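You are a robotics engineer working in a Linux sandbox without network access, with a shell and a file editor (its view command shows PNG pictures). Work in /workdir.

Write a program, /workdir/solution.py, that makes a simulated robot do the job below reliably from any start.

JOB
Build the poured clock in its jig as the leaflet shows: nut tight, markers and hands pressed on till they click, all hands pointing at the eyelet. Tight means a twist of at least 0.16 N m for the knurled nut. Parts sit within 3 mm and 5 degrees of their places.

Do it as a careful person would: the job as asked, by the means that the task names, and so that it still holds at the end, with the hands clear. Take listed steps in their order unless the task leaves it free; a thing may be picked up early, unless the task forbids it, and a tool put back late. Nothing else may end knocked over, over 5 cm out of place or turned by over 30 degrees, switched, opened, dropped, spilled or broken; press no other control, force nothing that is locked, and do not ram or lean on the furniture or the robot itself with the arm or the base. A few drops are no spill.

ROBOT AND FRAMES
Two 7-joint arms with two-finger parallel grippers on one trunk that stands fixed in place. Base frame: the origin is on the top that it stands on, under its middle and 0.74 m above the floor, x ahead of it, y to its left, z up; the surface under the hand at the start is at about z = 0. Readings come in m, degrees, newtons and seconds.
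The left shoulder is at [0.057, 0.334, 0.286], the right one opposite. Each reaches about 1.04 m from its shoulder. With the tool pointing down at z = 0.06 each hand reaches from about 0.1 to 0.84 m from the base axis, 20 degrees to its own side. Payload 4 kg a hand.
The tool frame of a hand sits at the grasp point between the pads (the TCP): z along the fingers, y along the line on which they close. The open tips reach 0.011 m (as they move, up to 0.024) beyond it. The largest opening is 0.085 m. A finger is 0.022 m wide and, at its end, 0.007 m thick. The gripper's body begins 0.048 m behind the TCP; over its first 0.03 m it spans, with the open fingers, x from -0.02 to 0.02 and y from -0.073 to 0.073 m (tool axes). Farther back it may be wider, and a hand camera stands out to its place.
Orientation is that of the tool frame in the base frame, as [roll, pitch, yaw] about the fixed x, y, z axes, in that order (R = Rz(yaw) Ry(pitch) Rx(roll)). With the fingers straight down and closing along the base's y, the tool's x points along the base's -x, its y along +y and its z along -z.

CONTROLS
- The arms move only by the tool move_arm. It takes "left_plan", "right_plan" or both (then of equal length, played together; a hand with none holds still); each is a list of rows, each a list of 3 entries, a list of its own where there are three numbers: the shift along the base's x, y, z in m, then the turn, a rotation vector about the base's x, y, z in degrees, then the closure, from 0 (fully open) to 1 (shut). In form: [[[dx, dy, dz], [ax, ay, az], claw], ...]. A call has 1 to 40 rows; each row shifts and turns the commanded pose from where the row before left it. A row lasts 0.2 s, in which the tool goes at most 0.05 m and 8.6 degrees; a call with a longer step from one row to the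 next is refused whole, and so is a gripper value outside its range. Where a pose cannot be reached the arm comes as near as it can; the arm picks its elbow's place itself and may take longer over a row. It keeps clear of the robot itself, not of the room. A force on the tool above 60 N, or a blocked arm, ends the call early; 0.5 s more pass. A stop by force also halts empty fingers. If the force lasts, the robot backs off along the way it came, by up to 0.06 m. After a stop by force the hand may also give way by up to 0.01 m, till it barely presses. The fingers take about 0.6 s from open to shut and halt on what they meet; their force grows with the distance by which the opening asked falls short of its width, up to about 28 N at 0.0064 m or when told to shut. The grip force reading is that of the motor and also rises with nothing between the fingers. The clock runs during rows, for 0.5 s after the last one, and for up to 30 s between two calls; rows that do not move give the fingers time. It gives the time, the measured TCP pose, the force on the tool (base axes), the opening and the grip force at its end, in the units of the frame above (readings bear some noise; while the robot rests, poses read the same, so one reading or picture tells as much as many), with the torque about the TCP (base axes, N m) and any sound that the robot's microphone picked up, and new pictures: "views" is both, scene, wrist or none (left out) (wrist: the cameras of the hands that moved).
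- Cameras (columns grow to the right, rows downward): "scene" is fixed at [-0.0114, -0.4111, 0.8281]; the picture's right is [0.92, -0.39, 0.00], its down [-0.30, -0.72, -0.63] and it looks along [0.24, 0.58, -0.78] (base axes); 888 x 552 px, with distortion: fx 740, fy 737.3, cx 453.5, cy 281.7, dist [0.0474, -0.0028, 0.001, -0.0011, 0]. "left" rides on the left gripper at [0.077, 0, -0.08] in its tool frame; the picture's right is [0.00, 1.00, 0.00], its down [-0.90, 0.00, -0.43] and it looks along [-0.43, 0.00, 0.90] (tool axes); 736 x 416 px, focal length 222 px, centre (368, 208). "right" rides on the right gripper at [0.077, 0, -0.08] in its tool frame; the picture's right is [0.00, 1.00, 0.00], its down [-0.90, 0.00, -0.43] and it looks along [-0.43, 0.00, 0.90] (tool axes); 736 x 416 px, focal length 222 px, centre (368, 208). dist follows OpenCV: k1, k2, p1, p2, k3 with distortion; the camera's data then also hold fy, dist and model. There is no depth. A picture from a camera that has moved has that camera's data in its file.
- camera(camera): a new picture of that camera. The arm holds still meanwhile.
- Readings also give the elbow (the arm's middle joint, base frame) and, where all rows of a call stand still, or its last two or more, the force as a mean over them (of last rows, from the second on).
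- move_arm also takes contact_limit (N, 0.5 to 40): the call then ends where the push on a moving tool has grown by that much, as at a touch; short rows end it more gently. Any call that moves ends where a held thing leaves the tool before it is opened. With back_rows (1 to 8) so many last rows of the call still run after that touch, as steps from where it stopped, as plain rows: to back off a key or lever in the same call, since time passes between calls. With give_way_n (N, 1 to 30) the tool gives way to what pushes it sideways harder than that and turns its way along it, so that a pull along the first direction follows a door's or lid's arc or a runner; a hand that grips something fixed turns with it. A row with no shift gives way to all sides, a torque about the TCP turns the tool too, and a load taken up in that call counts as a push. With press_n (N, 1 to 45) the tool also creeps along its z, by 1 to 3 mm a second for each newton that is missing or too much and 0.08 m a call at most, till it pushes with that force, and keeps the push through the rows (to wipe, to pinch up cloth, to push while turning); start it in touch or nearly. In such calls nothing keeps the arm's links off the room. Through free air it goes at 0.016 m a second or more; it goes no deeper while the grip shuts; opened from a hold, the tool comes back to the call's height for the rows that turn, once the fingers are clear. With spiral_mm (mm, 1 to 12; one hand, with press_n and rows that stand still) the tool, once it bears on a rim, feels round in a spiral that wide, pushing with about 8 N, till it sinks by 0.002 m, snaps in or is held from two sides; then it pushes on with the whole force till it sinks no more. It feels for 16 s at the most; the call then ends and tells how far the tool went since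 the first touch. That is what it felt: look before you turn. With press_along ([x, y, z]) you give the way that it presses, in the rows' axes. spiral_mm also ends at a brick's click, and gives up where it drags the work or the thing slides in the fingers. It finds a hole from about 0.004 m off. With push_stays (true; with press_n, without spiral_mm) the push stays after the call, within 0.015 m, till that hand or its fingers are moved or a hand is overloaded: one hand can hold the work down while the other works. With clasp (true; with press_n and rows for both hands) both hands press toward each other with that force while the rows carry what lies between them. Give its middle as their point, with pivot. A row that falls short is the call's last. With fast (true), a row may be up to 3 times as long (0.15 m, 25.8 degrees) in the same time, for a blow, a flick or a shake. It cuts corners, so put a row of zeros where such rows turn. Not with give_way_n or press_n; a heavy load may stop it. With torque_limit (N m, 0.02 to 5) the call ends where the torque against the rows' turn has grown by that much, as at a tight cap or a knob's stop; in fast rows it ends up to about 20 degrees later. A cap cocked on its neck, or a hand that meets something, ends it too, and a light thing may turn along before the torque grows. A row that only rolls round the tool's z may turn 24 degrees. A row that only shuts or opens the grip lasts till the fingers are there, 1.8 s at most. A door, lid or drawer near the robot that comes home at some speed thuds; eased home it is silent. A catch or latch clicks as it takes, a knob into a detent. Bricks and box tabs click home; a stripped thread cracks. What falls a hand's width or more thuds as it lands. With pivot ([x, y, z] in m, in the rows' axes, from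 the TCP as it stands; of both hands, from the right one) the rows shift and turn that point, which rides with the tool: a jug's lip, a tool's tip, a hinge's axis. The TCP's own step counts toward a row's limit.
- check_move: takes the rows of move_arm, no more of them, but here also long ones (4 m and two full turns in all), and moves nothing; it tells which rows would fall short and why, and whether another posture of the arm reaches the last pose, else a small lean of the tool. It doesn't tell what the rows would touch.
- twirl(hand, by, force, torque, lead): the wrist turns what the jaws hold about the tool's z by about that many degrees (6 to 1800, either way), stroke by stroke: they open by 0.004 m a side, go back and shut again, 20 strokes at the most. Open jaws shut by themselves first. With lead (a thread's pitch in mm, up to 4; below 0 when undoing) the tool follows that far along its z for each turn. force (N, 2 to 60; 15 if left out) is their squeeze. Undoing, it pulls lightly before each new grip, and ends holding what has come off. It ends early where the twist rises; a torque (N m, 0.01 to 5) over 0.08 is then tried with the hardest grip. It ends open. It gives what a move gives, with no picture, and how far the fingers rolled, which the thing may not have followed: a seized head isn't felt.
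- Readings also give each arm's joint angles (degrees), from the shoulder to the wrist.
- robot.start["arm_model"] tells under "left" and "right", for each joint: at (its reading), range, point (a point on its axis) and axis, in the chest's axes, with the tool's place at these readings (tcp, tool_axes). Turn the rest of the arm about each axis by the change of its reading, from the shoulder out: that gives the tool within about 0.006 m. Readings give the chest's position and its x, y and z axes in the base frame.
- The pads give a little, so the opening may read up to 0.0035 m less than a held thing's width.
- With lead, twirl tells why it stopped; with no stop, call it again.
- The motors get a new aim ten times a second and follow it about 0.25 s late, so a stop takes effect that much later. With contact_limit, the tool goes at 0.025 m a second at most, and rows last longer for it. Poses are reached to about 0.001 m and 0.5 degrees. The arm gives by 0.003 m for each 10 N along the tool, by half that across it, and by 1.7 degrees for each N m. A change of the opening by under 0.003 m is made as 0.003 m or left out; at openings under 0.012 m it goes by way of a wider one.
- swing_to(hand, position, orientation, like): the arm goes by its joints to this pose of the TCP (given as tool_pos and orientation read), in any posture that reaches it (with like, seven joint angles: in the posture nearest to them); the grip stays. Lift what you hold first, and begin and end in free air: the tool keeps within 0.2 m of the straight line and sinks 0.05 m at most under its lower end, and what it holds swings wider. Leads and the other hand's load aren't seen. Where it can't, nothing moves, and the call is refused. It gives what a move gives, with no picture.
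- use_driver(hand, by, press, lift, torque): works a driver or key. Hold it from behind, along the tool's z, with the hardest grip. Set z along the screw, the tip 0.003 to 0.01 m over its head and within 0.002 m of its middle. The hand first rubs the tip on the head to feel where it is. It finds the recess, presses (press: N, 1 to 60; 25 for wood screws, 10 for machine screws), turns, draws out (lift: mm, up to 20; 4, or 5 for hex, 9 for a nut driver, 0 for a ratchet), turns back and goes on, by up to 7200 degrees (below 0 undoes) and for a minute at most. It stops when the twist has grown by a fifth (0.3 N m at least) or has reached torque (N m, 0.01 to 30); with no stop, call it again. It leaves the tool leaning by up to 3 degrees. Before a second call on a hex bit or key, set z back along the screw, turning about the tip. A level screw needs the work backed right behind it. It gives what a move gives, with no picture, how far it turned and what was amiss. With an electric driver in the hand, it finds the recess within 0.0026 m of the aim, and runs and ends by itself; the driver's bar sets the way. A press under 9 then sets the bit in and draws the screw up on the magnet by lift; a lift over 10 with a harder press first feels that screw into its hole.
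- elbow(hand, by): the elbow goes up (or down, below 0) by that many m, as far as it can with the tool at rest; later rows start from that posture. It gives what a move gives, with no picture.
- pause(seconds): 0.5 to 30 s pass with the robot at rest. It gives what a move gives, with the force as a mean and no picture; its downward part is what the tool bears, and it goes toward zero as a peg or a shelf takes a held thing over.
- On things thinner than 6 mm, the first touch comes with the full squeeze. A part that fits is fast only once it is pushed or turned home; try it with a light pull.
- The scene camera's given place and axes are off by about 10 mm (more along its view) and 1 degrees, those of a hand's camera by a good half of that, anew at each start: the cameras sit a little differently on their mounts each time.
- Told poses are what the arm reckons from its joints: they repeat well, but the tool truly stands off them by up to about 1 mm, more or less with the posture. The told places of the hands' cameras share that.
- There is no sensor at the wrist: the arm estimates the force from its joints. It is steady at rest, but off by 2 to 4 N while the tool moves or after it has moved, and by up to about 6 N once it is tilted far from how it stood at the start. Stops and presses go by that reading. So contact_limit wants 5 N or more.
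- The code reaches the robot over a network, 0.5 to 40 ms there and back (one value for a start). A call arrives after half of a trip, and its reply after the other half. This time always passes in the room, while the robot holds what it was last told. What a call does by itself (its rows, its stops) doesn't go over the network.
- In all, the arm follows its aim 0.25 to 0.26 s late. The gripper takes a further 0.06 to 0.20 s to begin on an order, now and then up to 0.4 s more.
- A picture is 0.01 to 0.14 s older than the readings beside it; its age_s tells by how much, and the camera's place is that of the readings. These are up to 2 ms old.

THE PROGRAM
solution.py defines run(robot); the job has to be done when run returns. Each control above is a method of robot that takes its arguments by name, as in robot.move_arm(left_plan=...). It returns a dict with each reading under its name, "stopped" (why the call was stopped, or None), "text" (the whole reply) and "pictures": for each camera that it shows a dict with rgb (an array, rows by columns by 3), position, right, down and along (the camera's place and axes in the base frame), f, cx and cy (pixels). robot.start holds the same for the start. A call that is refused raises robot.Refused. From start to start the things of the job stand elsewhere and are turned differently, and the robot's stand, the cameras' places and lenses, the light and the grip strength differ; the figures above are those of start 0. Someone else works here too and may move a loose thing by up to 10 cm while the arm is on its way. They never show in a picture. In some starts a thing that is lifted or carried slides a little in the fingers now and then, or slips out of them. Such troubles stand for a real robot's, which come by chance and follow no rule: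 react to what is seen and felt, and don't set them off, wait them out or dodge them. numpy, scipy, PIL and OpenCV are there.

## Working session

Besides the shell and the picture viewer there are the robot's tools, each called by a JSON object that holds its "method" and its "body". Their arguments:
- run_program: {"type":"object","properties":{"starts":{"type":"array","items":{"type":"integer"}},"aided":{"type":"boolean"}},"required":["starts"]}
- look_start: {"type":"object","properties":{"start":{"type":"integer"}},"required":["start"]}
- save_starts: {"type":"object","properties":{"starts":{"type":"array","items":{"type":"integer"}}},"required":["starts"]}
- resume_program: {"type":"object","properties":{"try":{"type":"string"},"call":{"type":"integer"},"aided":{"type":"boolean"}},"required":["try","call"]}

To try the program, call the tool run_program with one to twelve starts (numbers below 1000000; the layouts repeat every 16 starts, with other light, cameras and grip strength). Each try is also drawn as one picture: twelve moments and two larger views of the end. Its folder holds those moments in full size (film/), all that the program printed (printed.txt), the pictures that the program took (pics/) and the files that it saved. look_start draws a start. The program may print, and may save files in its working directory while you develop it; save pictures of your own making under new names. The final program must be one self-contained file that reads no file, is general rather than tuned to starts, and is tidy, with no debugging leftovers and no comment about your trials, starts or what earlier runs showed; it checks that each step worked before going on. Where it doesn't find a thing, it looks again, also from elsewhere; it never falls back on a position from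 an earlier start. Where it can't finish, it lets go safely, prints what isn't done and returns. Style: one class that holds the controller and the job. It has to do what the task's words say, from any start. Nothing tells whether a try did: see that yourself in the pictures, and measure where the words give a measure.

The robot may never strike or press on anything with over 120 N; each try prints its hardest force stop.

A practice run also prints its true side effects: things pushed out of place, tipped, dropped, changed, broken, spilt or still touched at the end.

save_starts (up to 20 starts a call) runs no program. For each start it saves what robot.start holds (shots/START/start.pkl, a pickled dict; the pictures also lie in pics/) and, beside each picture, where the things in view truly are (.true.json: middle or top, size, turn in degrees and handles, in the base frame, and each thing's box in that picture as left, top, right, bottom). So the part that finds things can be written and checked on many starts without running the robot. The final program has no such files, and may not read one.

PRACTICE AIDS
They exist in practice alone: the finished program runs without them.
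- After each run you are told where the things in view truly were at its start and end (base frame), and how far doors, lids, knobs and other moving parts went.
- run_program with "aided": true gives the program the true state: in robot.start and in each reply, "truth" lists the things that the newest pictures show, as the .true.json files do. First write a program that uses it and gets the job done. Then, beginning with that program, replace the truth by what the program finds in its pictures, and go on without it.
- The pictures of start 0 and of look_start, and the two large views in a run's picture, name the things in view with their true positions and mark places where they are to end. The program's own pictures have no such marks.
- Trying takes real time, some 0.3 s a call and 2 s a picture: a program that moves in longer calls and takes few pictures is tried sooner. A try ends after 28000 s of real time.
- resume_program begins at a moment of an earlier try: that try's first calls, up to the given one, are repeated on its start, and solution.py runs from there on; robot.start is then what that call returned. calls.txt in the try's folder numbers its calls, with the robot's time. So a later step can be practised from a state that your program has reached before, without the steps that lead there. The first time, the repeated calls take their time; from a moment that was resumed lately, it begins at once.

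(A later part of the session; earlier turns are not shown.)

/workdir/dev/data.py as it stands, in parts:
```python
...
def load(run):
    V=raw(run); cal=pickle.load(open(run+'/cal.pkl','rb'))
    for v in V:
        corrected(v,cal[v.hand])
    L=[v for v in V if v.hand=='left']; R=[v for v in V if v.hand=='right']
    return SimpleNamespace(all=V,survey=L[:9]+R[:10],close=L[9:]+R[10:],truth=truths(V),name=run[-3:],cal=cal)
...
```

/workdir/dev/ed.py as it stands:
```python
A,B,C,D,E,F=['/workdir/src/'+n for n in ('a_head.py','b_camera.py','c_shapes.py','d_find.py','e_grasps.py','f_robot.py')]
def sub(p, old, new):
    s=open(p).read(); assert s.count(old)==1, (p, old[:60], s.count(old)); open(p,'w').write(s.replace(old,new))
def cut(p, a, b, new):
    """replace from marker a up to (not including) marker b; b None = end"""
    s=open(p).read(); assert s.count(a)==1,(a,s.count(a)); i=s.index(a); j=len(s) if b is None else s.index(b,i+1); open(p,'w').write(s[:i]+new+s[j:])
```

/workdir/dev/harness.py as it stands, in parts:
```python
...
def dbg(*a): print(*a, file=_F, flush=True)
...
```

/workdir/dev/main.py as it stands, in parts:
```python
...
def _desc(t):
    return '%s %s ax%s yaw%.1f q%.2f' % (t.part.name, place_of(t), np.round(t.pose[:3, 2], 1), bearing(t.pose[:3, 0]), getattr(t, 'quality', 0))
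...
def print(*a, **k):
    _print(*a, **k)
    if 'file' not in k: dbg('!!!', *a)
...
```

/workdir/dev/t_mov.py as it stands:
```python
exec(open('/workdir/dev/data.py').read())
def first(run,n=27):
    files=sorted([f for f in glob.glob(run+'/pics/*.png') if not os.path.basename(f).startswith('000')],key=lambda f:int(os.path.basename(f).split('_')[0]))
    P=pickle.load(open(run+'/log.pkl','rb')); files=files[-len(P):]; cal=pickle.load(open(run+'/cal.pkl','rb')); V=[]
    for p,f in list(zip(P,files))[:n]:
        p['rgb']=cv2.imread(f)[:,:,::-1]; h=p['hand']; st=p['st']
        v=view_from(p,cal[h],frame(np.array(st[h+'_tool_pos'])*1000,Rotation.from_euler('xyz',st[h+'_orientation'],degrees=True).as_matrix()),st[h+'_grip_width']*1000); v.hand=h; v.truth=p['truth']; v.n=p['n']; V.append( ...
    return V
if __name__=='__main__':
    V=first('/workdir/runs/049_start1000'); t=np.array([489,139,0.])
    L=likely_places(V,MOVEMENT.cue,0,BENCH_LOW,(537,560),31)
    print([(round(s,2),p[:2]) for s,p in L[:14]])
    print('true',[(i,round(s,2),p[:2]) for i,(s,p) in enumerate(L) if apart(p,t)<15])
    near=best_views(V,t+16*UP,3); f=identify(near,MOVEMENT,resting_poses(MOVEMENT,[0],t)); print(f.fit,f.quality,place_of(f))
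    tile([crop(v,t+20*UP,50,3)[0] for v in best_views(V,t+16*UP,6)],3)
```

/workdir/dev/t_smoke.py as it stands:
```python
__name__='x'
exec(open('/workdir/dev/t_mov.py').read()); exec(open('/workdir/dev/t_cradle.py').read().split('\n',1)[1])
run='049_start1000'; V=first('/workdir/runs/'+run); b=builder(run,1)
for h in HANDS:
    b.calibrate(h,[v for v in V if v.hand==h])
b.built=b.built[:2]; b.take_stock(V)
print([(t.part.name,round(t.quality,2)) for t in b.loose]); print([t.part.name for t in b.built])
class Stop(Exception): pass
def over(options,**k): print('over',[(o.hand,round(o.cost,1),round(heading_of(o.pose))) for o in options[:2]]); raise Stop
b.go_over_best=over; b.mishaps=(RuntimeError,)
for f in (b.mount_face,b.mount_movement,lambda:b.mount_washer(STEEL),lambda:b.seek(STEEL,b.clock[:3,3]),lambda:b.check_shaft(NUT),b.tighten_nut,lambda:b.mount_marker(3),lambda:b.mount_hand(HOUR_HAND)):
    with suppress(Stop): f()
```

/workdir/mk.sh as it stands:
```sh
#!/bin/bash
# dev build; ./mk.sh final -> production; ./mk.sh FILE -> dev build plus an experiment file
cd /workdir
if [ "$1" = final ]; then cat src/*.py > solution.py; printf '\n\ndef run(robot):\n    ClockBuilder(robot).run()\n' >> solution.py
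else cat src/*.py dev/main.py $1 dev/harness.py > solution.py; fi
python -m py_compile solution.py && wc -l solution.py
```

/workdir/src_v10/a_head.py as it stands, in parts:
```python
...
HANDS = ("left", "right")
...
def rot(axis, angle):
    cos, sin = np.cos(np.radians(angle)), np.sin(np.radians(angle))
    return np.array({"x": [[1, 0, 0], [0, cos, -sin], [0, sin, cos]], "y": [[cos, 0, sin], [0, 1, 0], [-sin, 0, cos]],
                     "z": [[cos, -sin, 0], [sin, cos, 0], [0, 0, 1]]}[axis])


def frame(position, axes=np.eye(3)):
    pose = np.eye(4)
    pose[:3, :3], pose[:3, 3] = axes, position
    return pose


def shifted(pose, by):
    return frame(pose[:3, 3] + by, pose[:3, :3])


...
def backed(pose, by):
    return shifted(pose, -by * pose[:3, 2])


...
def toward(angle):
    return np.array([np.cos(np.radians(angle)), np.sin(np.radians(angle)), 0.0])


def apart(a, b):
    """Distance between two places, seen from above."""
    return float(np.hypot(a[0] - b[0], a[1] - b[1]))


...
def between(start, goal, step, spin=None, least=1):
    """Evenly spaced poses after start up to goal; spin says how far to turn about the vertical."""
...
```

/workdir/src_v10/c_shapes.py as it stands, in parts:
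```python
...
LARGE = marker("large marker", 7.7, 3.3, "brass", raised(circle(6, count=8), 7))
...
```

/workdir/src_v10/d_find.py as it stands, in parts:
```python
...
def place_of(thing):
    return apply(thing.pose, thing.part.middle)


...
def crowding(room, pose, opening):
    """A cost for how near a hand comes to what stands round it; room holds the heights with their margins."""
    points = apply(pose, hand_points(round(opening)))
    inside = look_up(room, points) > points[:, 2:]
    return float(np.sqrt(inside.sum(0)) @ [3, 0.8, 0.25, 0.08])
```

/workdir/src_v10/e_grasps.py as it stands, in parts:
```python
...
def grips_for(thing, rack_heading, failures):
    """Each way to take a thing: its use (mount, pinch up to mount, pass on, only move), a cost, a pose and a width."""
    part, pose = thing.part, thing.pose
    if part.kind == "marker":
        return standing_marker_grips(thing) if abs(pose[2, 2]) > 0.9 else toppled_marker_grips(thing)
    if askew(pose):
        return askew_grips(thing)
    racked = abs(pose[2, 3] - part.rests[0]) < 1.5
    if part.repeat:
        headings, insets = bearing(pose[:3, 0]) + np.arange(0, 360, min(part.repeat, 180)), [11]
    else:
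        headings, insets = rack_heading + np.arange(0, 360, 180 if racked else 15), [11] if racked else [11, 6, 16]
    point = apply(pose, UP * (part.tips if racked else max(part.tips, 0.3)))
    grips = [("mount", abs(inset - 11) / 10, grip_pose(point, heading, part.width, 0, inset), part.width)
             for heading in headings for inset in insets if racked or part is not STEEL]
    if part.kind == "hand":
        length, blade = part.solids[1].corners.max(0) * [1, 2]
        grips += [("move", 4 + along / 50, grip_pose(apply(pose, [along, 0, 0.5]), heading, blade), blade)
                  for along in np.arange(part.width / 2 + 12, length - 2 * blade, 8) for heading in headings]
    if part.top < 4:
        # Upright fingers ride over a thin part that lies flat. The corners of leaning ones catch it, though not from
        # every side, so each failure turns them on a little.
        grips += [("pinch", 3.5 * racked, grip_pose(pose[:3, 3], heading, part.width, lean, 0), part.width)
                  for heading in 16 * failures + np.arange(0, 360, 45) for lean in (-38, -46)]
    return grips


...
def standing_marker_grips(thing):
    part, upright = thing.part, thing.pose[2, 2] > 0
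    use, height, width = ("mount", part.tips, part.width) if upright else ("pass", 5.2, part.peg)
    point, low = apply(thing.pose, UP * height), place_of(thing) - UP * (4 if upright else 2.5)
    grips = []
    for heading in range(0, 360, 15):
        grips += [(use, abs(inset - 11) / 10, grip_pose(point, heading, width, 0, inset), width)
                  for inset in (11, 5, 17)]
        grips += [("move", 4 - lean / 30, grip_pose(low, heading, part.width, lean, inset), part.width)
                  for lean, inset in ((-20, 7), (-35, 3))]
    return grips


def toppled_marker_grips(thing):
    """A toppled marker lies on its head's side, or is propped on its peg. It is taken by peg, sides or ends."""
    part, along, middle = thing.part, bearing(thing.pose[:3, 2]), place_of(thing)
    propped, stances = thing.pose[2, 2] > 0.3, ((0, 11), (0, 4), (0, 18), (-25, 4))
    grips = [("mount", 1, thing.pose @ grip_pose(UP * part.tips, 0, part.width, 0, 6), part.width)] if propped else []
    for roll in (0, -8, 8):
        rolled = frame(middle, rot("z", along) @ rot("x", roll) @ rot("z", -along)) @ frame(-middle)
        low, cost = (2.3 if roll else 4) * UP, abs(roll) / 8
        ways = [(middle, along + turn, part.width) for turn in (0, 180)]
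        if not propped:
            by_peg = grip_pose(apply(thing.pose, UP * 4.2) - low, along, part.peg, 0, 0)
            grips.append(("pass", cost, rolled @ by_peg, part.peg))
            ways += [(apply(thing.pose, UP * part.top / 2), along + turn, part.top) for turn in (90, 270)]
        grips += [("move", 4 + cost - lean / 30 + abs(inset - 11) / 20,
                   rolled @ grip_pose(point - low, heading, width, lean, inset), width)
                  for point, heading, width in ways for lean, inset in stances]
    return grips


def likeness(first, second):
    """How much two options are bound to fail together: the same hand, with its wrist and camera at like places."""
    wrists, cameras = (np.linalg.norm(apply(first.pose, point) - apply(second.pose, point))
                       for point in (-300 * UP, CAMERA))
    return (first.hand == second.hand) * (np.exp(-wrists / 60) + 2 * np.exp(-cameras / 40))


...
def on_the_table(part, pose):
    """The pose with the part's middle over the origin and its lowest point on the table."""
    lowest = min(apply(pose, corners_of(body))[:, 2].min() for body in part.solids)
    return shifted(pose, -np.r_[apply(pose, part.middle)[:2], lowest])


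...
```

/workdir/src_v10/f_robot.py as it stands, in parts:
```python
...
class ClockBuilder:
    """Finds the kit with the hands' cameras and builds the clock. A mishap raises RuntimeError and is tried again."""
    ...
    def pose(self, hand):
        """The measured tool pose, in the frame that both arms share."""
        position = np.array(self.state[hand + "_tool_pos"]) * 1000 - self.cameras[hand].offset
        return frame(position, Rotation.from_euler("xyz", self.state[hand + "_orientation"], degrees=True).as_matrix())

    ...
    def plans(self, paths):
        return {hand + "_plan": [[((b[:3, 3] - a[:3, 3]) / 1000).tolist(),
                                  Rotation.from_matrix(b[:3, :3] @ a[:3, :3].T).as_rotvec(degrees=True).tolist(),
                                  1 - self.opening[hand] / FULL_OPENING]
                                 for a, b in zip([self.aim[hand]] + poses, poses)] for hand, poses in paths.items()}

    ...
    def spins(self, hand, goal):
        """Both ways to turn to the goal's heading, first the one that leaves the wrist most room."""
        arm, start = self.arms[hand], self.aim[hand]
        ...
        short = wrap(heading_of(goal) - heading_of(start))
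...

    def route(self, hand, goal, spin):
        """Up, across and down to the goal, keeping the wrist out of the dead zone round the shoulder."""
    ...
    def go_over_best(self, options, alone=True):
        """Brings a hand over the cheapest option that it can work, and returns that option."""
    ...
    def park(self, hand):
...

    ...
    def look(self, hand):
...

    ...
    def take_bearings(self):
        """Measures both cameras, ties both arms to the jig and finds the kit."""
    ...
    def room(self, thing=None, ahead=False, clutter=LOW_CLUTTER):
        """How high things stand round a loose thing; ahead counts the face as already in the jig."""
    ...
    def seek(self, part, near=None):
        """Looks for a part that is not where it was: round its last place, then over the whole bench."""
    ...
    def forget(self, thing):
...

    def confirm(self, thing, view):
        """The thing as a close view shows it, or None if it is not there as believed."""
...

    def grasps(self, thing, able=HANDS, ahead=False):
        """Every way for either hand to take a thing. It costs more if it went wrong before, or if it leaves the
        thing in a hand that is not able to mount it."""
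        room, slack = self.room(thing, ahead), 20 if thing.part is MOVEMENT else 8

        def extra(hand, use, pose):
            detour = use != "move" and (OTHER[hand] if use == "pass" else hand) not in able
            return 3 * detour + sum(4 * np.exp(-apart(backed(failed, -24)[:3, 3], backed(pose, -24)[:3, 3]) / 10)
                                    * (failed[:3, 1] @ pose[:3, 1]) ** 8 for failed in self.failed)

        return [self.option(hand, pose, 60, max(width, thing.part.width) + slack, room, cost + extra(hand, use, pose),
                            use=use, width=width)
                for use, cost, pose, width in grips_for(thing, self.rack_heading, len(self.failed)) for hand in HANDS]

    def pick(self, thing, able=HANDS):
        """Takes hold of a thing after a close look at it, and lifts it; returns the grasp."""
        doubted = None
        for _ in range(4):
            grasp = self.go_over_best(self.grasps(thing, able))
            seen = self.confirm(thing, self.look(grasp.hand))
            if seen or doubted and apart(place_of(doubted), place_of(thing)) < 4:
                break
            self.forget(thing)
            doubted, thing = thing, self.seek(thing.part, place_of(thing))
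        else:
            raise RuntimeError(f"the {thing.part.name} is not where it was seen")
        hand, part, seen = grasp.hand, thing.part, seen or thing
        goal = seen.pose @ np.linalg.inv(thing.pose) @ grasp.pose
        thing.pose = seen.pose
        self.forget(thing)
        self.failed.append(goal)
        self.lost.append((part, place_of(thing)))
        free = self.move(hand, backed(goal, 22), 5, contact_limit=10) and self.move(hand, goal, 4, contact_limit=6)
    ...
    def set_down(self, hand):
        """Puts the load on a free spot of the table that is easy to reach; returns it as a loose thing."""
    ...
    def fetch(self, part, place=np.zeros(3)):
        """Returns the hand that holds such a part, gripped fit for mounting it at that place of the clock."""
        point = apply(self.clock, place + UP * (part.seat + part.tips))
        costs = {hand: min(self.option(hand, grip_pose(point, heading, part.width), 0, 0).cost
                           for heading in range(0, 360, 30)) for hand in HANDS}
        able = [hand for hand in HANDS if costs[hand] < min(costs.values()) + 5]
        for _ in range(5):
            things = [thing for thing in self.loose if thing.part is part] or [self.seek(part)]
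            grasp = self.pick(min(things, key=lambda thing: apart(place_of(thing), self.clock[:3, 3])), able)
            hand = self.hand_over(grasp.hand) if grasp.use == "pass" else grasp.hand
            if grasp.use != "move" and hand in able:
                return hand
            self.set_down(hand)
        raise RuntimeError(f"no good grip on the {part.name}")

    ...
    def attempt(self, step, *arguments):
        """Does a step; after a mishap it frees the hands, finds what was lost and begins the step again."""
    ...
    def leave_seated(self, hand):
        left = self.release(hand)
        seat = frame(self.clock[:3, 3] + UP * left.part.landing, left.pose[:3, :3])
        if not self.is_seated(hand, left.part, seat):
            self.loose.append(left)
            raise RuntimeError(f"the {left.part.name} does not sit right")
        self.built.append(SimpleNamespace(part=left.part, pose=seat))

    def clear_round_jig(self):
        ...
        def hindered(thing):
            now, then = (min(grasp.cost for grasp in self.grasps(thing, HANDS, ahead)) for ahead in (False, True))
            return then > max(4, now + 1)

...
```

```bash
cd /workdir; python - <<'E'
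import sys; sys.path.insert(0,'dev')
from ed import *
sub(E,'''        return standing_marker_grips(thing) if abs(pose[2, 2]) > 0.9 else toppled_marker_grips(thing)
''','''        grips = standing_marker_grips(thing) if abs(pose[2, 2]) > 0.9 else toppled_marker_grips(thing)
        # A leaning hand may also carry its camera on the low side, which keeps that away from what stands tall.
        return grips + [(use, cost + 2, grip @ frame(np.zeros(3), rot("z", 180)), width)
                        for use, cost, grip, width in grips if use == "move" and grip[2, 2] > -0.95]
''')
sub(E,'((0, 11), (0, 4), (0, 18), (-25, 4))','((0, 11), (0, 4), (0, 18), (-25, 4), (-35, 3))')
sub(F,'''            grasp = self.go_over_best(self.grasps(thing, able))
            seen =''','''            try:
                grasp = self.go_over_best(self.grasps(thing, able))
            except RuntimeError:  # it may lie otherwise than it seemed from afar
                self.forget(thing)
                self.lost.append((thing.part, place_of(thing)))
                raise
            seen =''')
sub(F,'''            self.loose.append(left)
            raise RuntimeError(f"the {left.part.name} does not sit right")''','''            if left.part.kind == "washer":
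                self.lost.append((left.part, seat[:3, 3]))
            else:
                self.loose.append(left)
            raise RuntimeError(f"the {left.part.name} does not sit right")''')
E
cat > dev/x34.py <<'E'

def dev_main(robot):
    b = ClockBuilder(robot)
    b.take_bearings()
    for h in HANDS: b.park(h)
    def dry(thing, keep):
        options = [o for o in b.grasps(thing) if keep(o)]
        cheapest = min((o.cost for o in options), default=np.inf)
        options, order = [o for o in options if o.cost < cheapest + 8], []
        while options and len(order) < 12:
            best = min(options, key=lambda o: o.cost + sum(likeness(o, t) for t in order)); order.append(best)
            options = [o for o in options if o is not best]
        for i, o in enumerate(order):
            path = b.route(o.hand, o.hover, b.spins(o.hand, o.hover)[0])
            sparse = (path + between(o.hover, o.pose, 30)); sparse = sparse[::-int(np.ceil(len(sparse) / 40))][::-1]
            txt = robot.r.check_move(**b.plans({o.hand: sparse}))['text']
            if 'fall short' not in txt or 'another posture of the arm reaches' in txt and 'joint' in txt:
                return '%d/%d %s %s c%.0f cr%.0f lean%+.0f%s' % (i, len(order), o.hand[0], o.use, o.cost, crowding(b.room(thing), o.pose, o.opening), np.degrees(np.arcsin(o.pose[2, 0])), '' if 'fall short' not in txt else ' swing')
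        return 'NONE/%d' % len(order)
    low = lambda o: o.pose[2, 0] < -0.3
    keep = list(b.loose); b.loose = [t for t in keep if apart(place_of(t), (57, -334)) > 190]
    for r, a in [(70, -20), (85, 27), (85, -60), (85, 75), (105, 0)]:
        p = np.array([57, -334, 0.]) + r * toward(a)
        for tag, axes in [('up', np.eye(3)), ('inv', rot('x', 180))] + [('lie%d' % d, rot('z', a + d) @ rot('y', 90)) for d in (0, 45, 90, 180)]:
            t = SimpleNamespace(part=LARGE, pose=shifted(on_the_table(LARGE, frame(np.zeros(3), axes)), p), views=[])
            dbg('DRY', r, a, tag, '| old', dry(t, lambda o: not low(o)), '| new', dry(t, lambda o: True))
    b.loose = keep
    def tr(tag): dbg('  * TRUTH', tag, [(np.array(u['centre']) * 1000, u['tilt']) for u in robot.truth or [] if 'marker' in u['name']])
    def moved(t):
        hand = b.pick(t).hand
        new = b.set_down(hand); dbg('  * put', _desc(new)); v = b.look(hand); b.confirm(new, v)
    t = min(b.loose, key=lambda t: apart(place_of(t), (133, -296)))
    t.pose = shifted(on_the_table(LARGE, frame(np.zeros(3), rot('z', 42) @ rot('y', 90))), place_of(t) * [1, 1, 0])
    dbg('==== wrong belief')
    b.attempt(lambda: moved(min(b.loose, key=lambda t: apart(place_of(t), (133, -296)))))
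    _g = b.grasps
    b.grasps = lambda *a, **k: [o for o in _g(*a, **k) if low(o)]
    for place in ((277, -365), (375, -195), (162, -156)):
        dbg('==== low camera', place)
        with suppress(RuntimeError): b.attempt(lambda: moved(min(b.loose, key=lambda t: apart(place_of(t), place))))
    for h in HANDS: b.park(h)
E
./mk.sh dev/x34.py; python dev/t_smoke.py 2>&1 | tail -3
python - <<'E'
import cv2,numpy as np,glob,json,os
run='059_start1029'
fs=sorted(glob.glob(f'/workdir/runs/{run}/pics/*_[lr]*.png'))
fs=[f for f in fs if int(os.path.basename(f).split('_')[0])>400]
print(len(fs))
T=[]
for f in fs:
    j=json.load(open(f[:-3]+'json')); p=np.array(j['position'])*1000
    if p[1]<-190 or p[0]<190:
        im=cv2.resize(cv2.imread(f)[130:290,268:468],None,fx=1.3,fy=1.3)
        T.append(cv2.putText(im,'%s %d,%d'%(os.path.basename(f)[:5],p[0],p[1]),(3,14),0,0.5,(0,0,255),1))
T=T[:42]
while len(T)%7: T.append(T[0]*0)
cv2.imwrite('/workdir/v/m1029.png',np.vstack([np.hstack(T[i:i+7]) for i in range(0,len(T),7)]))
E
```

```text
1891 solution.py
over [('left', np.float64(0.6), -157), ('right', np.float64(1.4), -53)]
over [('left', np.float64(0.1), 0), ('right', np.float64(1.5), 0)]
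over [('left', np.float64(0.2), 4), ('right', np.float64(1.4), 4)]
48
```

View /workdir/v/m1029.png

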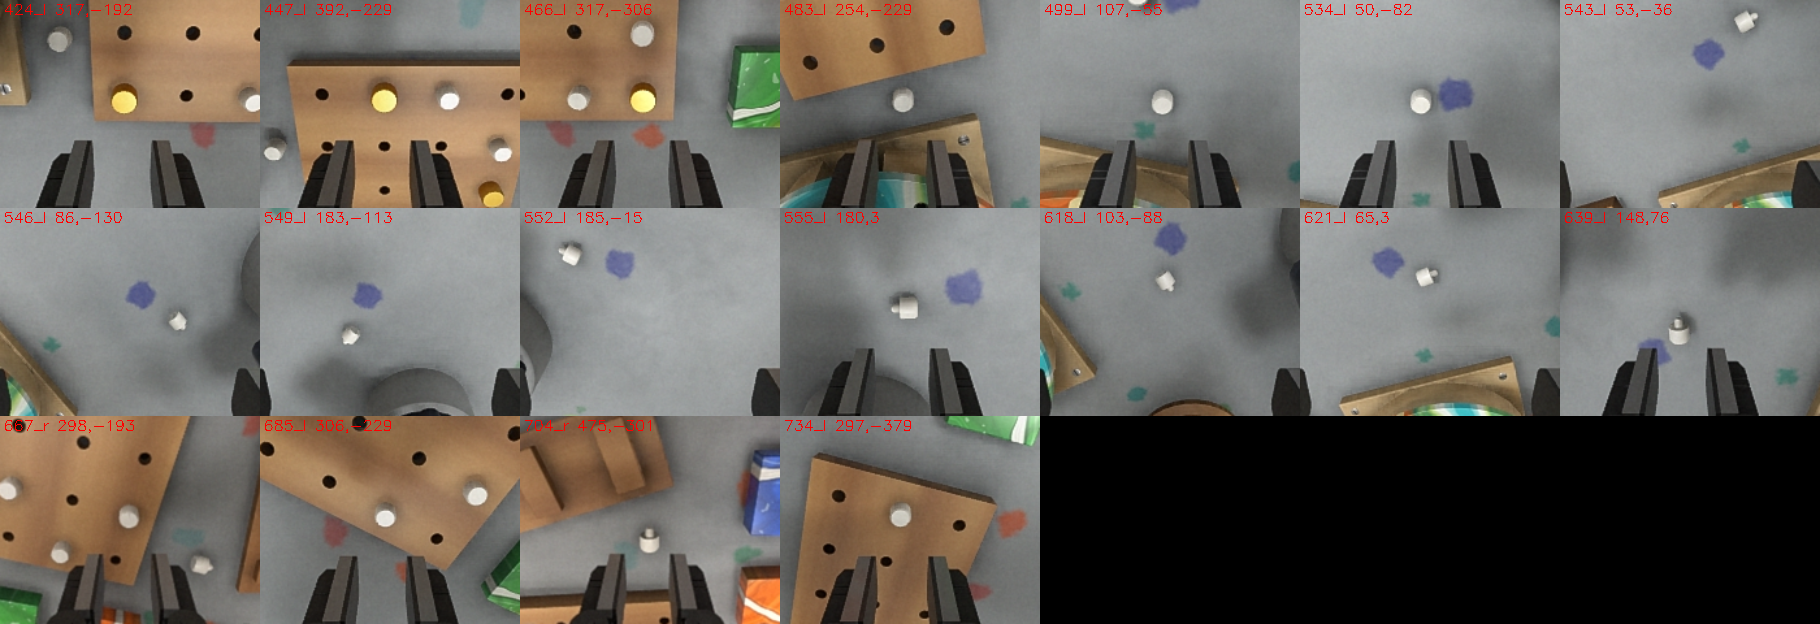

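{"method": "run_program", "body": {"starts": [1043], "aided": true}}

```text
start 1043: the program ran to its end; ended at 338 s after 353 calls; force stops 0; side effects: none; picture: runs/060_start1043/film.png
truly, at the start (base frame, m): clock movement middle [0.445, 0.237, 0.027], turned -35.0 degrees; poured clock face middle [0.232, 0.176, 0.048], turned -63.0 degrees; rubber washer middle [0.468, -0.167, 0.018], turned -88.0 degrees; steel washer middle [0.469, -0.219, 0.017], turned -88.0 degrees; large hour marker middle [0.161, -0.116, 0.008], turned 178.0 degrees; small hour marker middle [0.28, -0.231, 0.016], turned -90.0 degrees; small hour marker middle [0.473, -0.098, 0.008], turned 170.0 degrees; large hour marker middle [0.133, -0.296, 0.008], turned 93.0 degrees; small hour marker middle [0.375, -0.195, 0.008], turned -123.0 degrees; small hour marker middle [0.162, -0.156, 0.008], turned -151.0 degrees; large hour marker middle [0.28, -0.269, 0.016], turned -90.0 degrees; small hour marker middle [0.277, -0.365, 0.006], turned 180.0 degrees; large hour marker middle [0.318, -0.231, 0.016], turned -90.0 degrees; small hour marker middle [0.242, -0.269, 0.016], turned -90.0 degrees; small hour marker middle [0.367, -0.277, 0.008], turned 87.0 degrees; knurled nut middle [0.471, -0.271, 0.02], turned -88.0 degrees
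truly, at the end (base frame, m): clock movement middle [0.445, 0.237, 0.027], turned -35.0 degrees; poured clock face middle [0.232, 0.176, 0.048], turned -63.0 degrees; rubber washer middle [0.468, -0.167, 0.018], turned -88.0 degrees; steel washer middle [0.469, -0.219, 0.017], turned -88.0 degrees; large hour marker middle [0.161, -0.116, 0.008], turned 178.0 degrees; small hour marker middle [0.28, -0.231, 0.016], turned -90.0 degrees; small hour marker middle [0.473, -0.098, 0.008], turned 170.0 degrees; large hour marker middle [0.142, -0.021, 0.008], turned 63.0 degrees; small hour marker middle [0.381, -0.18, 0.008], turned -123.0 degrees; small hour marker middle [0.18, 0.04, 0.008], turned -150.0 degrees; large hour marker middle [0.28, -0.269, 0.016], turned -90.0 degrees; small hour marker middle [0.422, 0.123, 0.006], turned -58.0 degrees; small hour marker middle [0.124, -0.132, 0.008], turned -101.0 degrees; large hour marker middle [0.318, -0.231, 0.016], turned -90.0 degrees; small hour marker middle [0.242, -0.269, 0.016], turned -90.0 degrees; small hour marker middle [0.367, -0.277, 0.008], turned 87.0 degrees
Trying again: the fingers did not get down beside the small marker.
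Trying again: the fingers did not get down beside the small marker.
```

```bash
cd /workdir; ./mk.sh final; grep "DRY" runs/060_start1043/dbg.txt; grep -A400 "==== wrong" runs/060_start1043/dbg.txt | grep -v "^#[0-9]* t\|cam [lr]" | cut -c1-190; python - <<'E'
import cv2,numpy as np,glob,json,os
run='059_start1029'
fs=sorted(glob.glob(f'/workdir/runs/{run}/pics/*_[lr]*.png'))
fs=[f for f in fs if 554<int(os.path.basename(f).split('_')[0])<660]
T=[]
for f in fs:
    j=json.load(open(f[:-3]+'json')); p=np.array(j['position'])*1000
    im=cv2.resize(cv2.imread(f)[110:310,243:493],None,fx=1.2,fy=1.2)
    T.append(cv2.putText(im,'%s %d,%d,%d'%(os.path.basename(f)[:5],*p),(3,14),0,0.5,(0,0,255),1))
while len(T)%6: T.append(T[0]*0)
cv2.imwrite('/workdir/v/m1029.png',np.vstack([np.hstack(T[i:i+6]) for i in range(0,len(T),6)]))
E
```

```text
1739 solution.py
DRY 70 -20 up | old NONE/4 | new NONE/5
DRY 70 -20 inv | old NONE/4 | new NONE/5
DRY 70 -20 lie0 | old NONE/2 | new 0/4 r move c11 cr0 lean-35
DRY 70 -20 lie45 | old NONE/6 | new NONE/12
DRY 70 -20 lie90 | old 0/1 r move c9 cr0 lean+43 | new 0/2 r move c9 cr0 lean+43
DRY 70 -20 lie180 | old NONE/2 | new 0/4 r move c11 cr0 lean-35
DRY 85 27 up | old 0/12 l move c7 cr0 lean+35 | new 0/12 l move c7 cr0 lean+35
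DRY 85 27 inv | old 0/12 l move c7 cr0 lean+35 | new 0/12 l move c7 cr0 lean+35
DRY 85 27 lie0 | old 0/9 l move c7 cr0 lean+35 | new 0/12 l move c7 cr0 lean+35
DRY 85 27 lie45 | old NONE/11 | new NONE/12
DRY 85 27 lie90 | old 0/11 l move c7 cr0 lean+35 | new 0/12 l move c7 cr0 lean+35
DRY 85 27 lie180 | old 0/12 l move c7 cr0 lean+35 | new 0/12 l move c7 cr0 lean+35
DRY 85 -60 up | old 0/6 r move c8 cr0 lean+35 | new 0/12 r move c8 cr0 lean+35
DRY 85 -60 inv | old 0/6 r move c8 cr0 lean+35 | new 0/12 r move c8 cr0 lean+35
DRY 85 -60 lie0 | old 0/3 r move c8 cr0 lean+35 | new 0/6 r move c8 cr0 lean+35
DRY 85 -60 lie45 | old 1/3 r move c9 cr0 lean+43 | new 1/6 r move c10 cr0 lean-35
DRY 85 -60 lie90 | old 0/3 r move c8 cr0 lean+35 | new 0/6 r move c8 cr0 lean+35
DRY 85 -60 lie180 | old 0/3 r move c8 cr0 lean+35 | new 0/6 r move c8 cr0 lean+35
DRY 85 75 up | old 1/12 r move c8 cr0 lean+35 | new 1/12 r move c8 cr0 lean+35
DRY 85 75 inv | old 1/12 r move c8 cr0 lean+35 | new 1/12 r move c8 cr0 lean+35
DRY 85 75 lie0 | old 0/9 l move c8 cr0 lean+35 | new 0/12 l move c8 cr0 lean+35
DRY 85 75 lie45 | old 3/12 r move c9 cr0 lean+35 | new 5/12 r move c9 cr0 lean+35
DRY 85 75 lie90 | old 0/11 l move c8 cr0 lean+35 | new 0/12 l move c8 cr0 lean+35
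DRY 85 75 lie180 | old 0/12 l move c8 cr0 lean+35 | new 0/12 l move c8 cr0 lean+35
DRY 105 0 up | old 1/12 r move c7 cr0 lean+35 | new 1/12 r move c7 cr0 lean+35
DRY 105 0 inv | old 0/12 l move c6 cr0 lean+20 | new 0/12 l move c6 cr0 lean+20
DRY 105 0 lie0 | old 0/9 r move c8 cr0 lean+35 | new 0/12 r move c8 cr0 lean+35
DRY 105 0 lie45 | old 0/12 l move c7 cr0 lean+25 | new 0/12 l move c7 cr0 lean+25
DRY 105 0 lie90 | old 0/12 l move c7 cr0 lean-8 | new 0/12 l move c7 cr0 lean-8
DRY 105 0 lie180 | old 0/11 r move c8 cr0 lean+35 | new 0/12 r move c8 cr0 lean+35
==== wrong belief
  * over left move [ 135.6 -292.4   30.3] h-138 lean25 cost8.5
  * confirm large marker [ 132.4 -295.2    7.7] ax[0.7 0.7 0. ] yaw42.0 q0.60 -> None TRUE [ 133. -296.    8.] tilt0 yaw93.0
#91 check left hand would fall short: row 5, 6 (row 5: the arm would meet the other arm; short by 0.008 m and 6.0 degrees; no clear posture reaches the last pose from here; it does with the 
#92 check left hand would fall short: row 4, 5, 6, 7, 8, 9, 10, 11, 12, 13, 14, 15, 16, 17, 18, 19, 20, 21, 22, 23, 24, 25 (row 4: the arm would meet the robot's body; short by 0.004 m and 5
#93 check left hand would fall short: row 5, 6, 7 (row 5: the arm would meet the other arm; short by 0.003 m and 4.0 degrees; no clear posture reaches the last pose from here; it does with t
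#94 check left hand would fall short: row 4, 5, 6, 7, 8, 9, 10, 11, 12, 13, 14, 15, 16, 17, 18, 19, 20, 21, 22, 23 (row 4: the arm would meet the robot's body; short by 0.006 m and 13.0 degr
#95 check left hand would fall short: row 5, 6 (row 5: the arm would meet the other arm; short by 0.008 m and 7.0 degrees; no clear posture reaches the last pose from here)
#96 check left hand would fall short: row 7, 8, 9, 10, 11, 12, 13, 14, 15, 16, 17, 18, 19, 20, 21, 22, 23, 24 (row 7: the arm would meet the robot's body; short by 0.004 m and 15.0 degrees; 
#98 swing_to REFUSED it found no way there; nothing moved
#99 swing_to REFUSED it found no way there; nothing moved
#100 swing_to REFUSED it found no way there; nothing moved
#102 swing_to REFUSED it found no way there; nothing moved
#103 swing_to REFUSED it found no way there; nothing moved
#104 swing_to REFUSED it found no way there; nothing moved
#106 swing_to REFUSED it found no way there; nothing moved
#107 swing_to REFUSED it found no way there; nothing moved
#108 swing_to REFUSED it found no way there; nothing moved
#109 check left hand would fall short: row 4, 5, 6, 7, 8, 9, 10, 11, 12, 13, 14, 15, 16 (row 4: the arm would meet the other arm; short by 0.006 m and 6.0 degrees; another posture of the arm
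#110 check left hand would fall short: row 7, 8, 9, 10, 11, 12, 13, 14, 15, 16, 17, 18, 19, 20, 21, 22, 23, 24, 25, 26, 27, 28, 29, 30, 31, 32, 33 (row 7: the arm would meet the other arm; s
  * over left  [  96.4 -223.4  114.7] h-243 lean35 cost3.6
#116 check left hand would fall short: row 9, 10, 11, 12 (row 9: the arm would meet the other arm; short by 0.008 m and 7.0 degrees; no clear posture reaches the last pose from here; it does
#117 check left hand would fall short: row 5, 6, 7, 8, 9, 10, 11, 12, 13, 14, 15, 16, 17, 18, 19, 20, 21, 22, 23, 24, 25, 26, 27, 28, 29, 30, 31, 32, 33, 34, 35, 36, 37 (row 5: the arm would
  * over left  [ 176.6 -228.2  114.7] h57 lean35 cost3.0
#121 check left hand would fall short: row 9 (row 9: the arm would meet the other arm; short by 0.006 m and 5.0 degrees; no clear posture reaches the last pose from here; it does with the to
#122 check left hand would fall short: row 7, 8, 9, 10, 11, 12, 13, 14, 15, 16, 17, 18, 20, 21 (row 7: the arm would meet the robot's body; short by 0.002 m and 7.0 degrees; no clear posture
#125 check left hand would fall short: row 1, 2, 3 (row 1: the arm would meet the other arm; short by 0.022 m and 0.0 degrees; no clear posture reaches the last pose from here; it does with 
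#126 check left hand would fall short: row 3, 4, 5, 6, 7, 8, 9, 10, 11, 12, 13, 14, 15, 16, 17, 18, 19, 20, 21, 22, 23, 24 (row 3: the arm would meet the other arm; short by 0.01 m and 12.0 
  * seek large marker [ 131.4 -295.7   10. ] ax[ 0. -0.  1.] yaw-0.0 q0.57 TRUE [ 133. -296.    8.] tilt0 yaw93.0
  * over left move [ 138.3 -291.7   32.1] h30 lean35 cost6.7
  * confirm large marker [ 131.4 -295.7   10. ] ax[ 0. -0.  1.] yaw-0.0 q0.57 -> (array([-0.5, -0.1, -0. ]), np.float64(0.49)) TRUE [ 133. -296.    8.] tilt0 yaw93.0
  * picked large marker move w16.0 force 35.1
#134 check left hand would fall short: row 4, 5, 6, 7, 8, 9, 10 (row 4: the arm would meet the other arm; short by 0.021 m and 0.0 degrees; another posture of the arm reaches the last pose)
  * over left  [147.5 -20.   32. ] h-0 lean35 cost-2.6
  * put large marker [140. -20.  10.] ax[ 0. -0.  1.] yaw-30.4 q0.00
  * confirm large marker [140. -20.  10.] ax[ 0. -0.  1.] yaw-30.4 q0.00 -> (array([ 0.1, -0.7, -0. ]), np.float64(0.56)) TRUE [142. -21.   8.] tilt0 yaw63.0
==== low camera (277, -365)
  * over left  [330. 480. 260.] h-60 lean0 cost0.2
  * over right move [ 279.4 -367.2   30.1] h83 lean26 cost22.0
  * confirm small marker [ 276.6 -362.5    6. ] ax[0.1 1.  0. ] yaw91.8 q0.51 -> (array([0.7, 0.2, 0. ]), np.float64(0.64)) TRUE [ 277. -365.    6.] tilt90 yaw180.0
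!!! Trying again: the fingers did not get down beside the small marker.
  * over right  [ 277.3 -362.3  140. ] h52 lean0 cost0.4
  * over right  [ 277.3 -362.3  140. ] h-228 lean0 cost0.3
  * over right  [ 277.3 -362.3  140. ] h-148 lean0 cost0.6
  * over right  [ 277.3 -362.3  140. ] h-68 lean0 cost0.8
  * seek small marker [ 276.7 -362.1    6. ] ax[0.1 1.  0. ] yaw144.1 q0.54 TRUE [ 277. -365.    6.] tilt90 yaw180.0
  * over right move [ 287.4 -366.1   28.5] h-188 lean43 cost20.7
  * confirm small marker [ 276.7 -362.1    6. ] ax[0.1 1.  0. ] yaw144.1 q0.54 -> (array([-1.8,  0.3,  0. ]), np.float64(0.0)) TRUE [ 277. -365.    6.] tilt90 yaw180.0
!!! Trying again: the fingers did not get down beside the small marker.
  * over right  [ 274.9 -361.8  140. ] h-68 lean0 cost0.7
  * over right  [ 274.9 -361.8  140. ] h-148 lean0 cost0.4
  * over right  [ 274.9 -361.8  140. ] h-228 lean0 cost0.4
  * over right  [ 274.9 -361.8  140. ] h52 lean0 cost0.7
  * seek small marker [ 276.5 -362.4    6. ] ax[-0.1  1.   0. ] yaw100.1 q0.59 TRUE [ 277. -365.    6.] tilt90 yaw180.0
  * over right move [ 287.9 -363.4   28.5] h-173 lean43 cost19.1
  * confirm small marker [ 276.5 -362.4    6. ] ax[-0.1  1.   0. ] yaw100.1 q0.59 -> (array([-1. , -0.9, -0. ]), np.float64(0.0)) TRUE [ 277. -365.    6.] tilt90 yaw180.0
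  * picked small marker move w15.1 force 34.9
  * over right  [415.2 130.8  28.7] h-54 lean43 cost-1.3
  * put small marker [420. 120.   6.] ax[-0.8 -0.6  0. ] yaw-130.8 q0.00
  * confirm small marker [420. 120.   6.] ax[-0.8 -0.6  0. ] yaw-130.8 q0.00 -> (array([-0.1,  0. ,  0. ]), np.float64(0.15)) TRUE [422. 123.   6.] tilt90 yaw-58.0
==== low camera (375, -195)
  * over right move [ 373.  -190.5   32.6] h-75 lean20 cost6.8
  * confirm small marker [ 374.3 -195.3   10. ] ax[ 0. -0.  1.] yaw0.2 q0.66 -> (array([-0.3,  0.4, -0. ]), np.float64(0.65)) TRUE [ 375. -195.    8.] tilt0 yaw-123.0
  * picked small marker move w12.3 force 35.0
  * over right  [ 378.5 -174.5   32.5] h-75 lean20 cost-3.6
  * put small marker [ 380. -180.   10.] ax[-0. -0.  1.] yaw0.1 q0.00
  * confirm small marker [ 380. -180.   10.] ax[-0. -0.  1.] yaw0.1 q0.00 -> (array([-0.3,  0.6, -0. ]), np.float64(0.63)) TRUE [ 381. -180.    8.] tilt0 yaw-123.0
==== low camera (162, -156)
  * over right move [ 161.4 -151.6   32.6] h-90 lean20 cost6.7
  * confirm small marker [ 161.4 -156.6   10. ] ax[-0. -0.  1.] yaw-0.0 q0.56 -> (array([-0.4,  0.8, -0. ]), np.float64(0.5)) TRUE [ 162. -156.    8.] tilt0 yaw-151.0
  * picked small marker move w12.3 force 34.7
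  * over right  [180.   44.5  32.5] h-90 lean20 cost-3.3
  * put small marker [180.  40.  10.] ax[-0. -0.  1.] yaw-0.0 q0.00
  * confirm small marker [180.  40.  10.] ax[-0. -0.  1.] yaw-0.0 q0.00 -> None TRUE [180.  40.   8.] tilt0 yaw-150.0
  * over right  [ 380. -480.  260.] h-90 lean0 cost0.0
REAL 408 s, cpu 86 s, 48 pics, 270 MB
```

View /workdir/v/m1029.png

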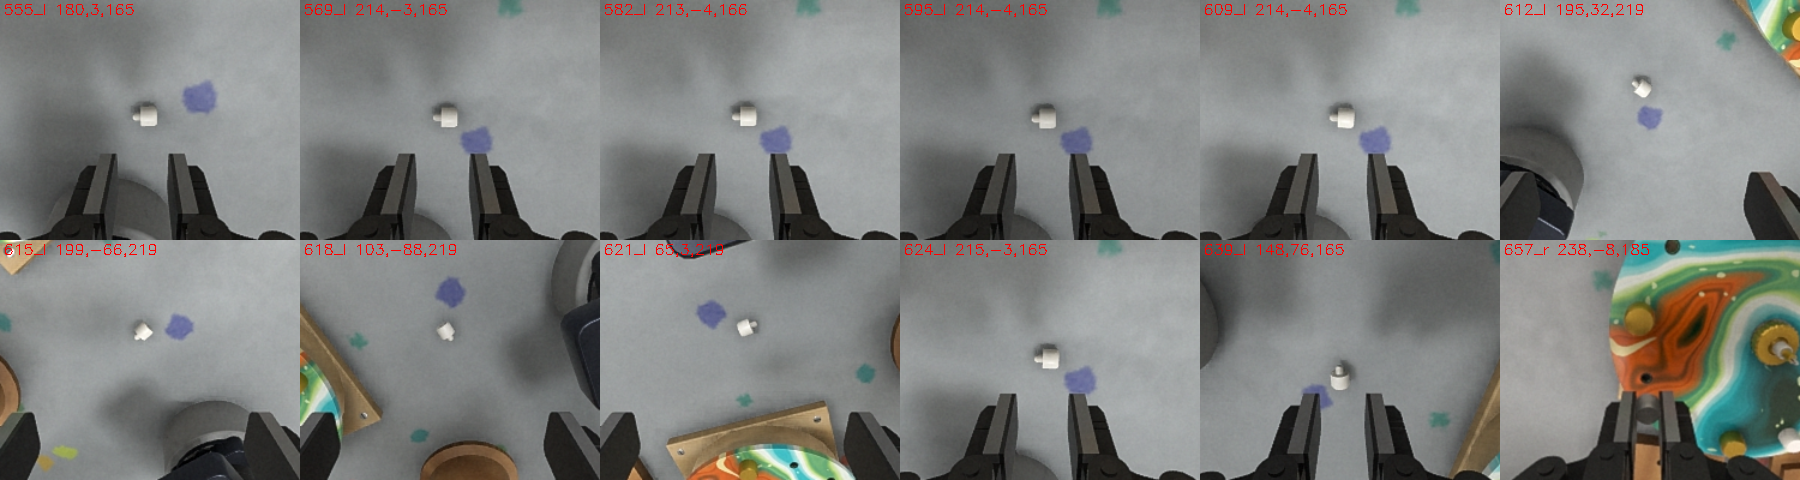

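```bash
cd /workdir; python - <<'E'
import sys; sys.path.insert(0,'dev')
from ed import *
sub(E,'(use, cost + 2, grip @','(use, cost + 3, grip @')
sub(E,'for lean, inset in ((-20, 7), (-35, 3))]','for lean, inset in ((-20, 7), (-35, 3), (-47, 1))]')
sub(F,'''    def grasps(self, thing, able=HANDS, ahead=False):
        """Every way for either hand to take a thing. It costs more if it went wrong before, or if it leaves the
        thing in a hand that is not able to mount it."""''','''    def grasps(self, thing, able=HANDS, moves=0, ahead=False):
        """Every way for either hand to take a thing. It costs more if it went wrong before, if it leaves the thing
        in a hand that is not able to mount it, or if it only adds to the moves that the thing has made."""''')
sub(F,'''            return 3 * detour + sum(4 * np.exp(-apart(backed(failed, -24)[:3, 3], backed(pose, -24)[:3, 3]) / 10)
                                    * (failed[:3, 1] @ pose[:3, 1]) ** 8 for failed in self.failed)
''','''            failures = sum(np.exp(-apart(backed(failed, -24)[:3, 3], backed(pose, -24)[:3, 3]) / 10)
                           * (failed[:3, 1] @ pose[:3, 1]) ** 8 for failed in self.failed)
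            return 3 * detour + 4 * failures + 2 * moves * (use == "move")
''')
sub(F,'def pick(self, thing, able=HANDS):','def pick(self, thing, able=HANDS, moves=0):')
sub(F,'self.go_over_best(self.grasps(thing, able))','self.go_over_best(self.grasps(thing, able, moves))')
sub(F,'''        for _ in range(5):
            things = [thing for thing in self.loose if thing.part is part] or [self.seek(part)]
            grasp = self.pick(min(things, key=lambda thing: apart(place_of(thing), self.clock[:3, 3])), able)
''','''        for moves in range(5):
            things = [thing for thing in self.loose if thing.part is part] or [self.seek(part)]
            grasp = self.pick(min(things, key=lambda thing: apart(place_of(thing), self.clock[:3, 3])), able, moves)
''')
sub(F,'self.grasps(thing, HANDS, ahead)) for','self.grasps(thing, ahead=ahead)) for')
E
grep -n "grasps(\|\.pick(" src/*.py; awk 'length>120' src/*.py; grep -n -B2 -A14 "^def as_expected" src/d_find.py; sed -n '/^def search/,/^def /p' src/d_find.py
```

```text
src/f_robot.py:416:    def grasps(self, thing, able=HANDS, moves=0, ahead=False):
src/f_robot.py:436:                grasp = self.go_over_best(self.grasps(thing, able, moves))
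src/f_robot.py:540:            grasp = self.pick(min(things, key=lambda thing: apart(place_of(thing), self.clock[:3, 3])), able, moves)
src/f_robot.py:641:            now, then = (min(grasp.cost for grasp in self.grasps(thing, ahead=ahead)) for ahead in (False, True))
src/f_robot.py:645:            self.set_down(self.pick(marker).hand)
129-
130-
131:def as_expected(seen):
132-    """Whether a part shows where it should be; glare may wash out its tint, but not its edges."""
133-    return seen.quality > SURE or seen.fit > 0.55
134-
135-
136-def place_of(thing):
137-    return apply(thing.pose, thing.part.middle)
138-
139-
140-def share_of(views, tint, points):
141-    """How much of the points shows a tint, from 0 to 1."""
142-    seen, tints = (np.array([sample(image(view), project(view, points)) for view in views])
143-                   for image in (lambda view: view.clear, lambda view: layer(view, tint)))
144-    return float((tints * seen).sum() / (seen.sum() + 0.01))
145-
def search(views, part, levels, low, high, known, count, **freedom):
    """The best sightings of a part within the bounds, on the bench or on top of the known things."""
    floors = heights_of(known)
    claimed = ndimage.maximum_filter(floors, 5)

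    def may_rest(level, place):
        if look_up(floors, place) > 0:
            return abs(look_up(floors, place) - level) < 1
        return look_up(claimed, place) < level + 1 and (level in part.rests or level <= TRAY_TOP)

    places = [(score, place, level) for level in levels
              for score, place in likely_places(views, part.cue, level, low, high, count + 30)
              if may_rest(level, place)]
    sightings, tried = [], []
    for score, place, level in sorted(places, key=lambda item: -item[0]):
        near = best_views(views, place + UP * (level + part.top), 4 if part.kind == "marker" else 3)
        if near and len(tried) < count + 3 * len(levels) and all(apart(place, other) > 10 for other in tried):
            tried.append(place)
            alike = [other for other in levels if abs(other - level) < 20 and may_rest(other, place)]
            found = identify(near, part, resting_poses(part, alike, place), **freedom)
            if part.kind == "marker" and not look_up(floors, place):
                on_table = place_of(found)[2] < 12
                ground = raised(circle(part.width / 2 + 9, place[:2]), 0 if on_table else TRAY_TOP)
                found.quality *= ramp(share_of(near, "table" if on_table else "wood", ground), 0.2, 0.75)
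            sightings.append((found.quality * (1 + score), found))
    return [found for _, found in sorted(sightings, key=lambda item: -item[0]) if found.quality > SURE][:count]


def settled(found):
```

```bash
cd /workdir; ./mk.sh dev/x34.py; python dev/t_smoke.py 2>&1 | tail -9; ./mk.sh final; cp -r src src_v11
```

```text
1892 solution.py
['jig', 'robot', 'stand', 'stand', 'stand', 'stand']
over [('left', np.float64(0.7), -129)]
over [('left', np.float64(0.2), 41), ('right', np.float64(2.4), 41)]
over [('left', np.float64(0.2), 20), ('right', np.float64(2.1), 20)]
over [('left', np.float64(0.1), 8), ('left', np.float64(1.5), 8)]
over [('left', np.float64(0.2), 0), ('left', np.float64(0.6), -180)]
over [('left', np.float64(0.6), -157), ('right', np.float64(1.4), -53)]
over [('left', np.float64(0.1), 0), ('right', np.float64(1.5), 0)]
over [('left', np.float64(0.2), 4), ('right', np.float64(1.4), 4)]
1740 solution.py
```

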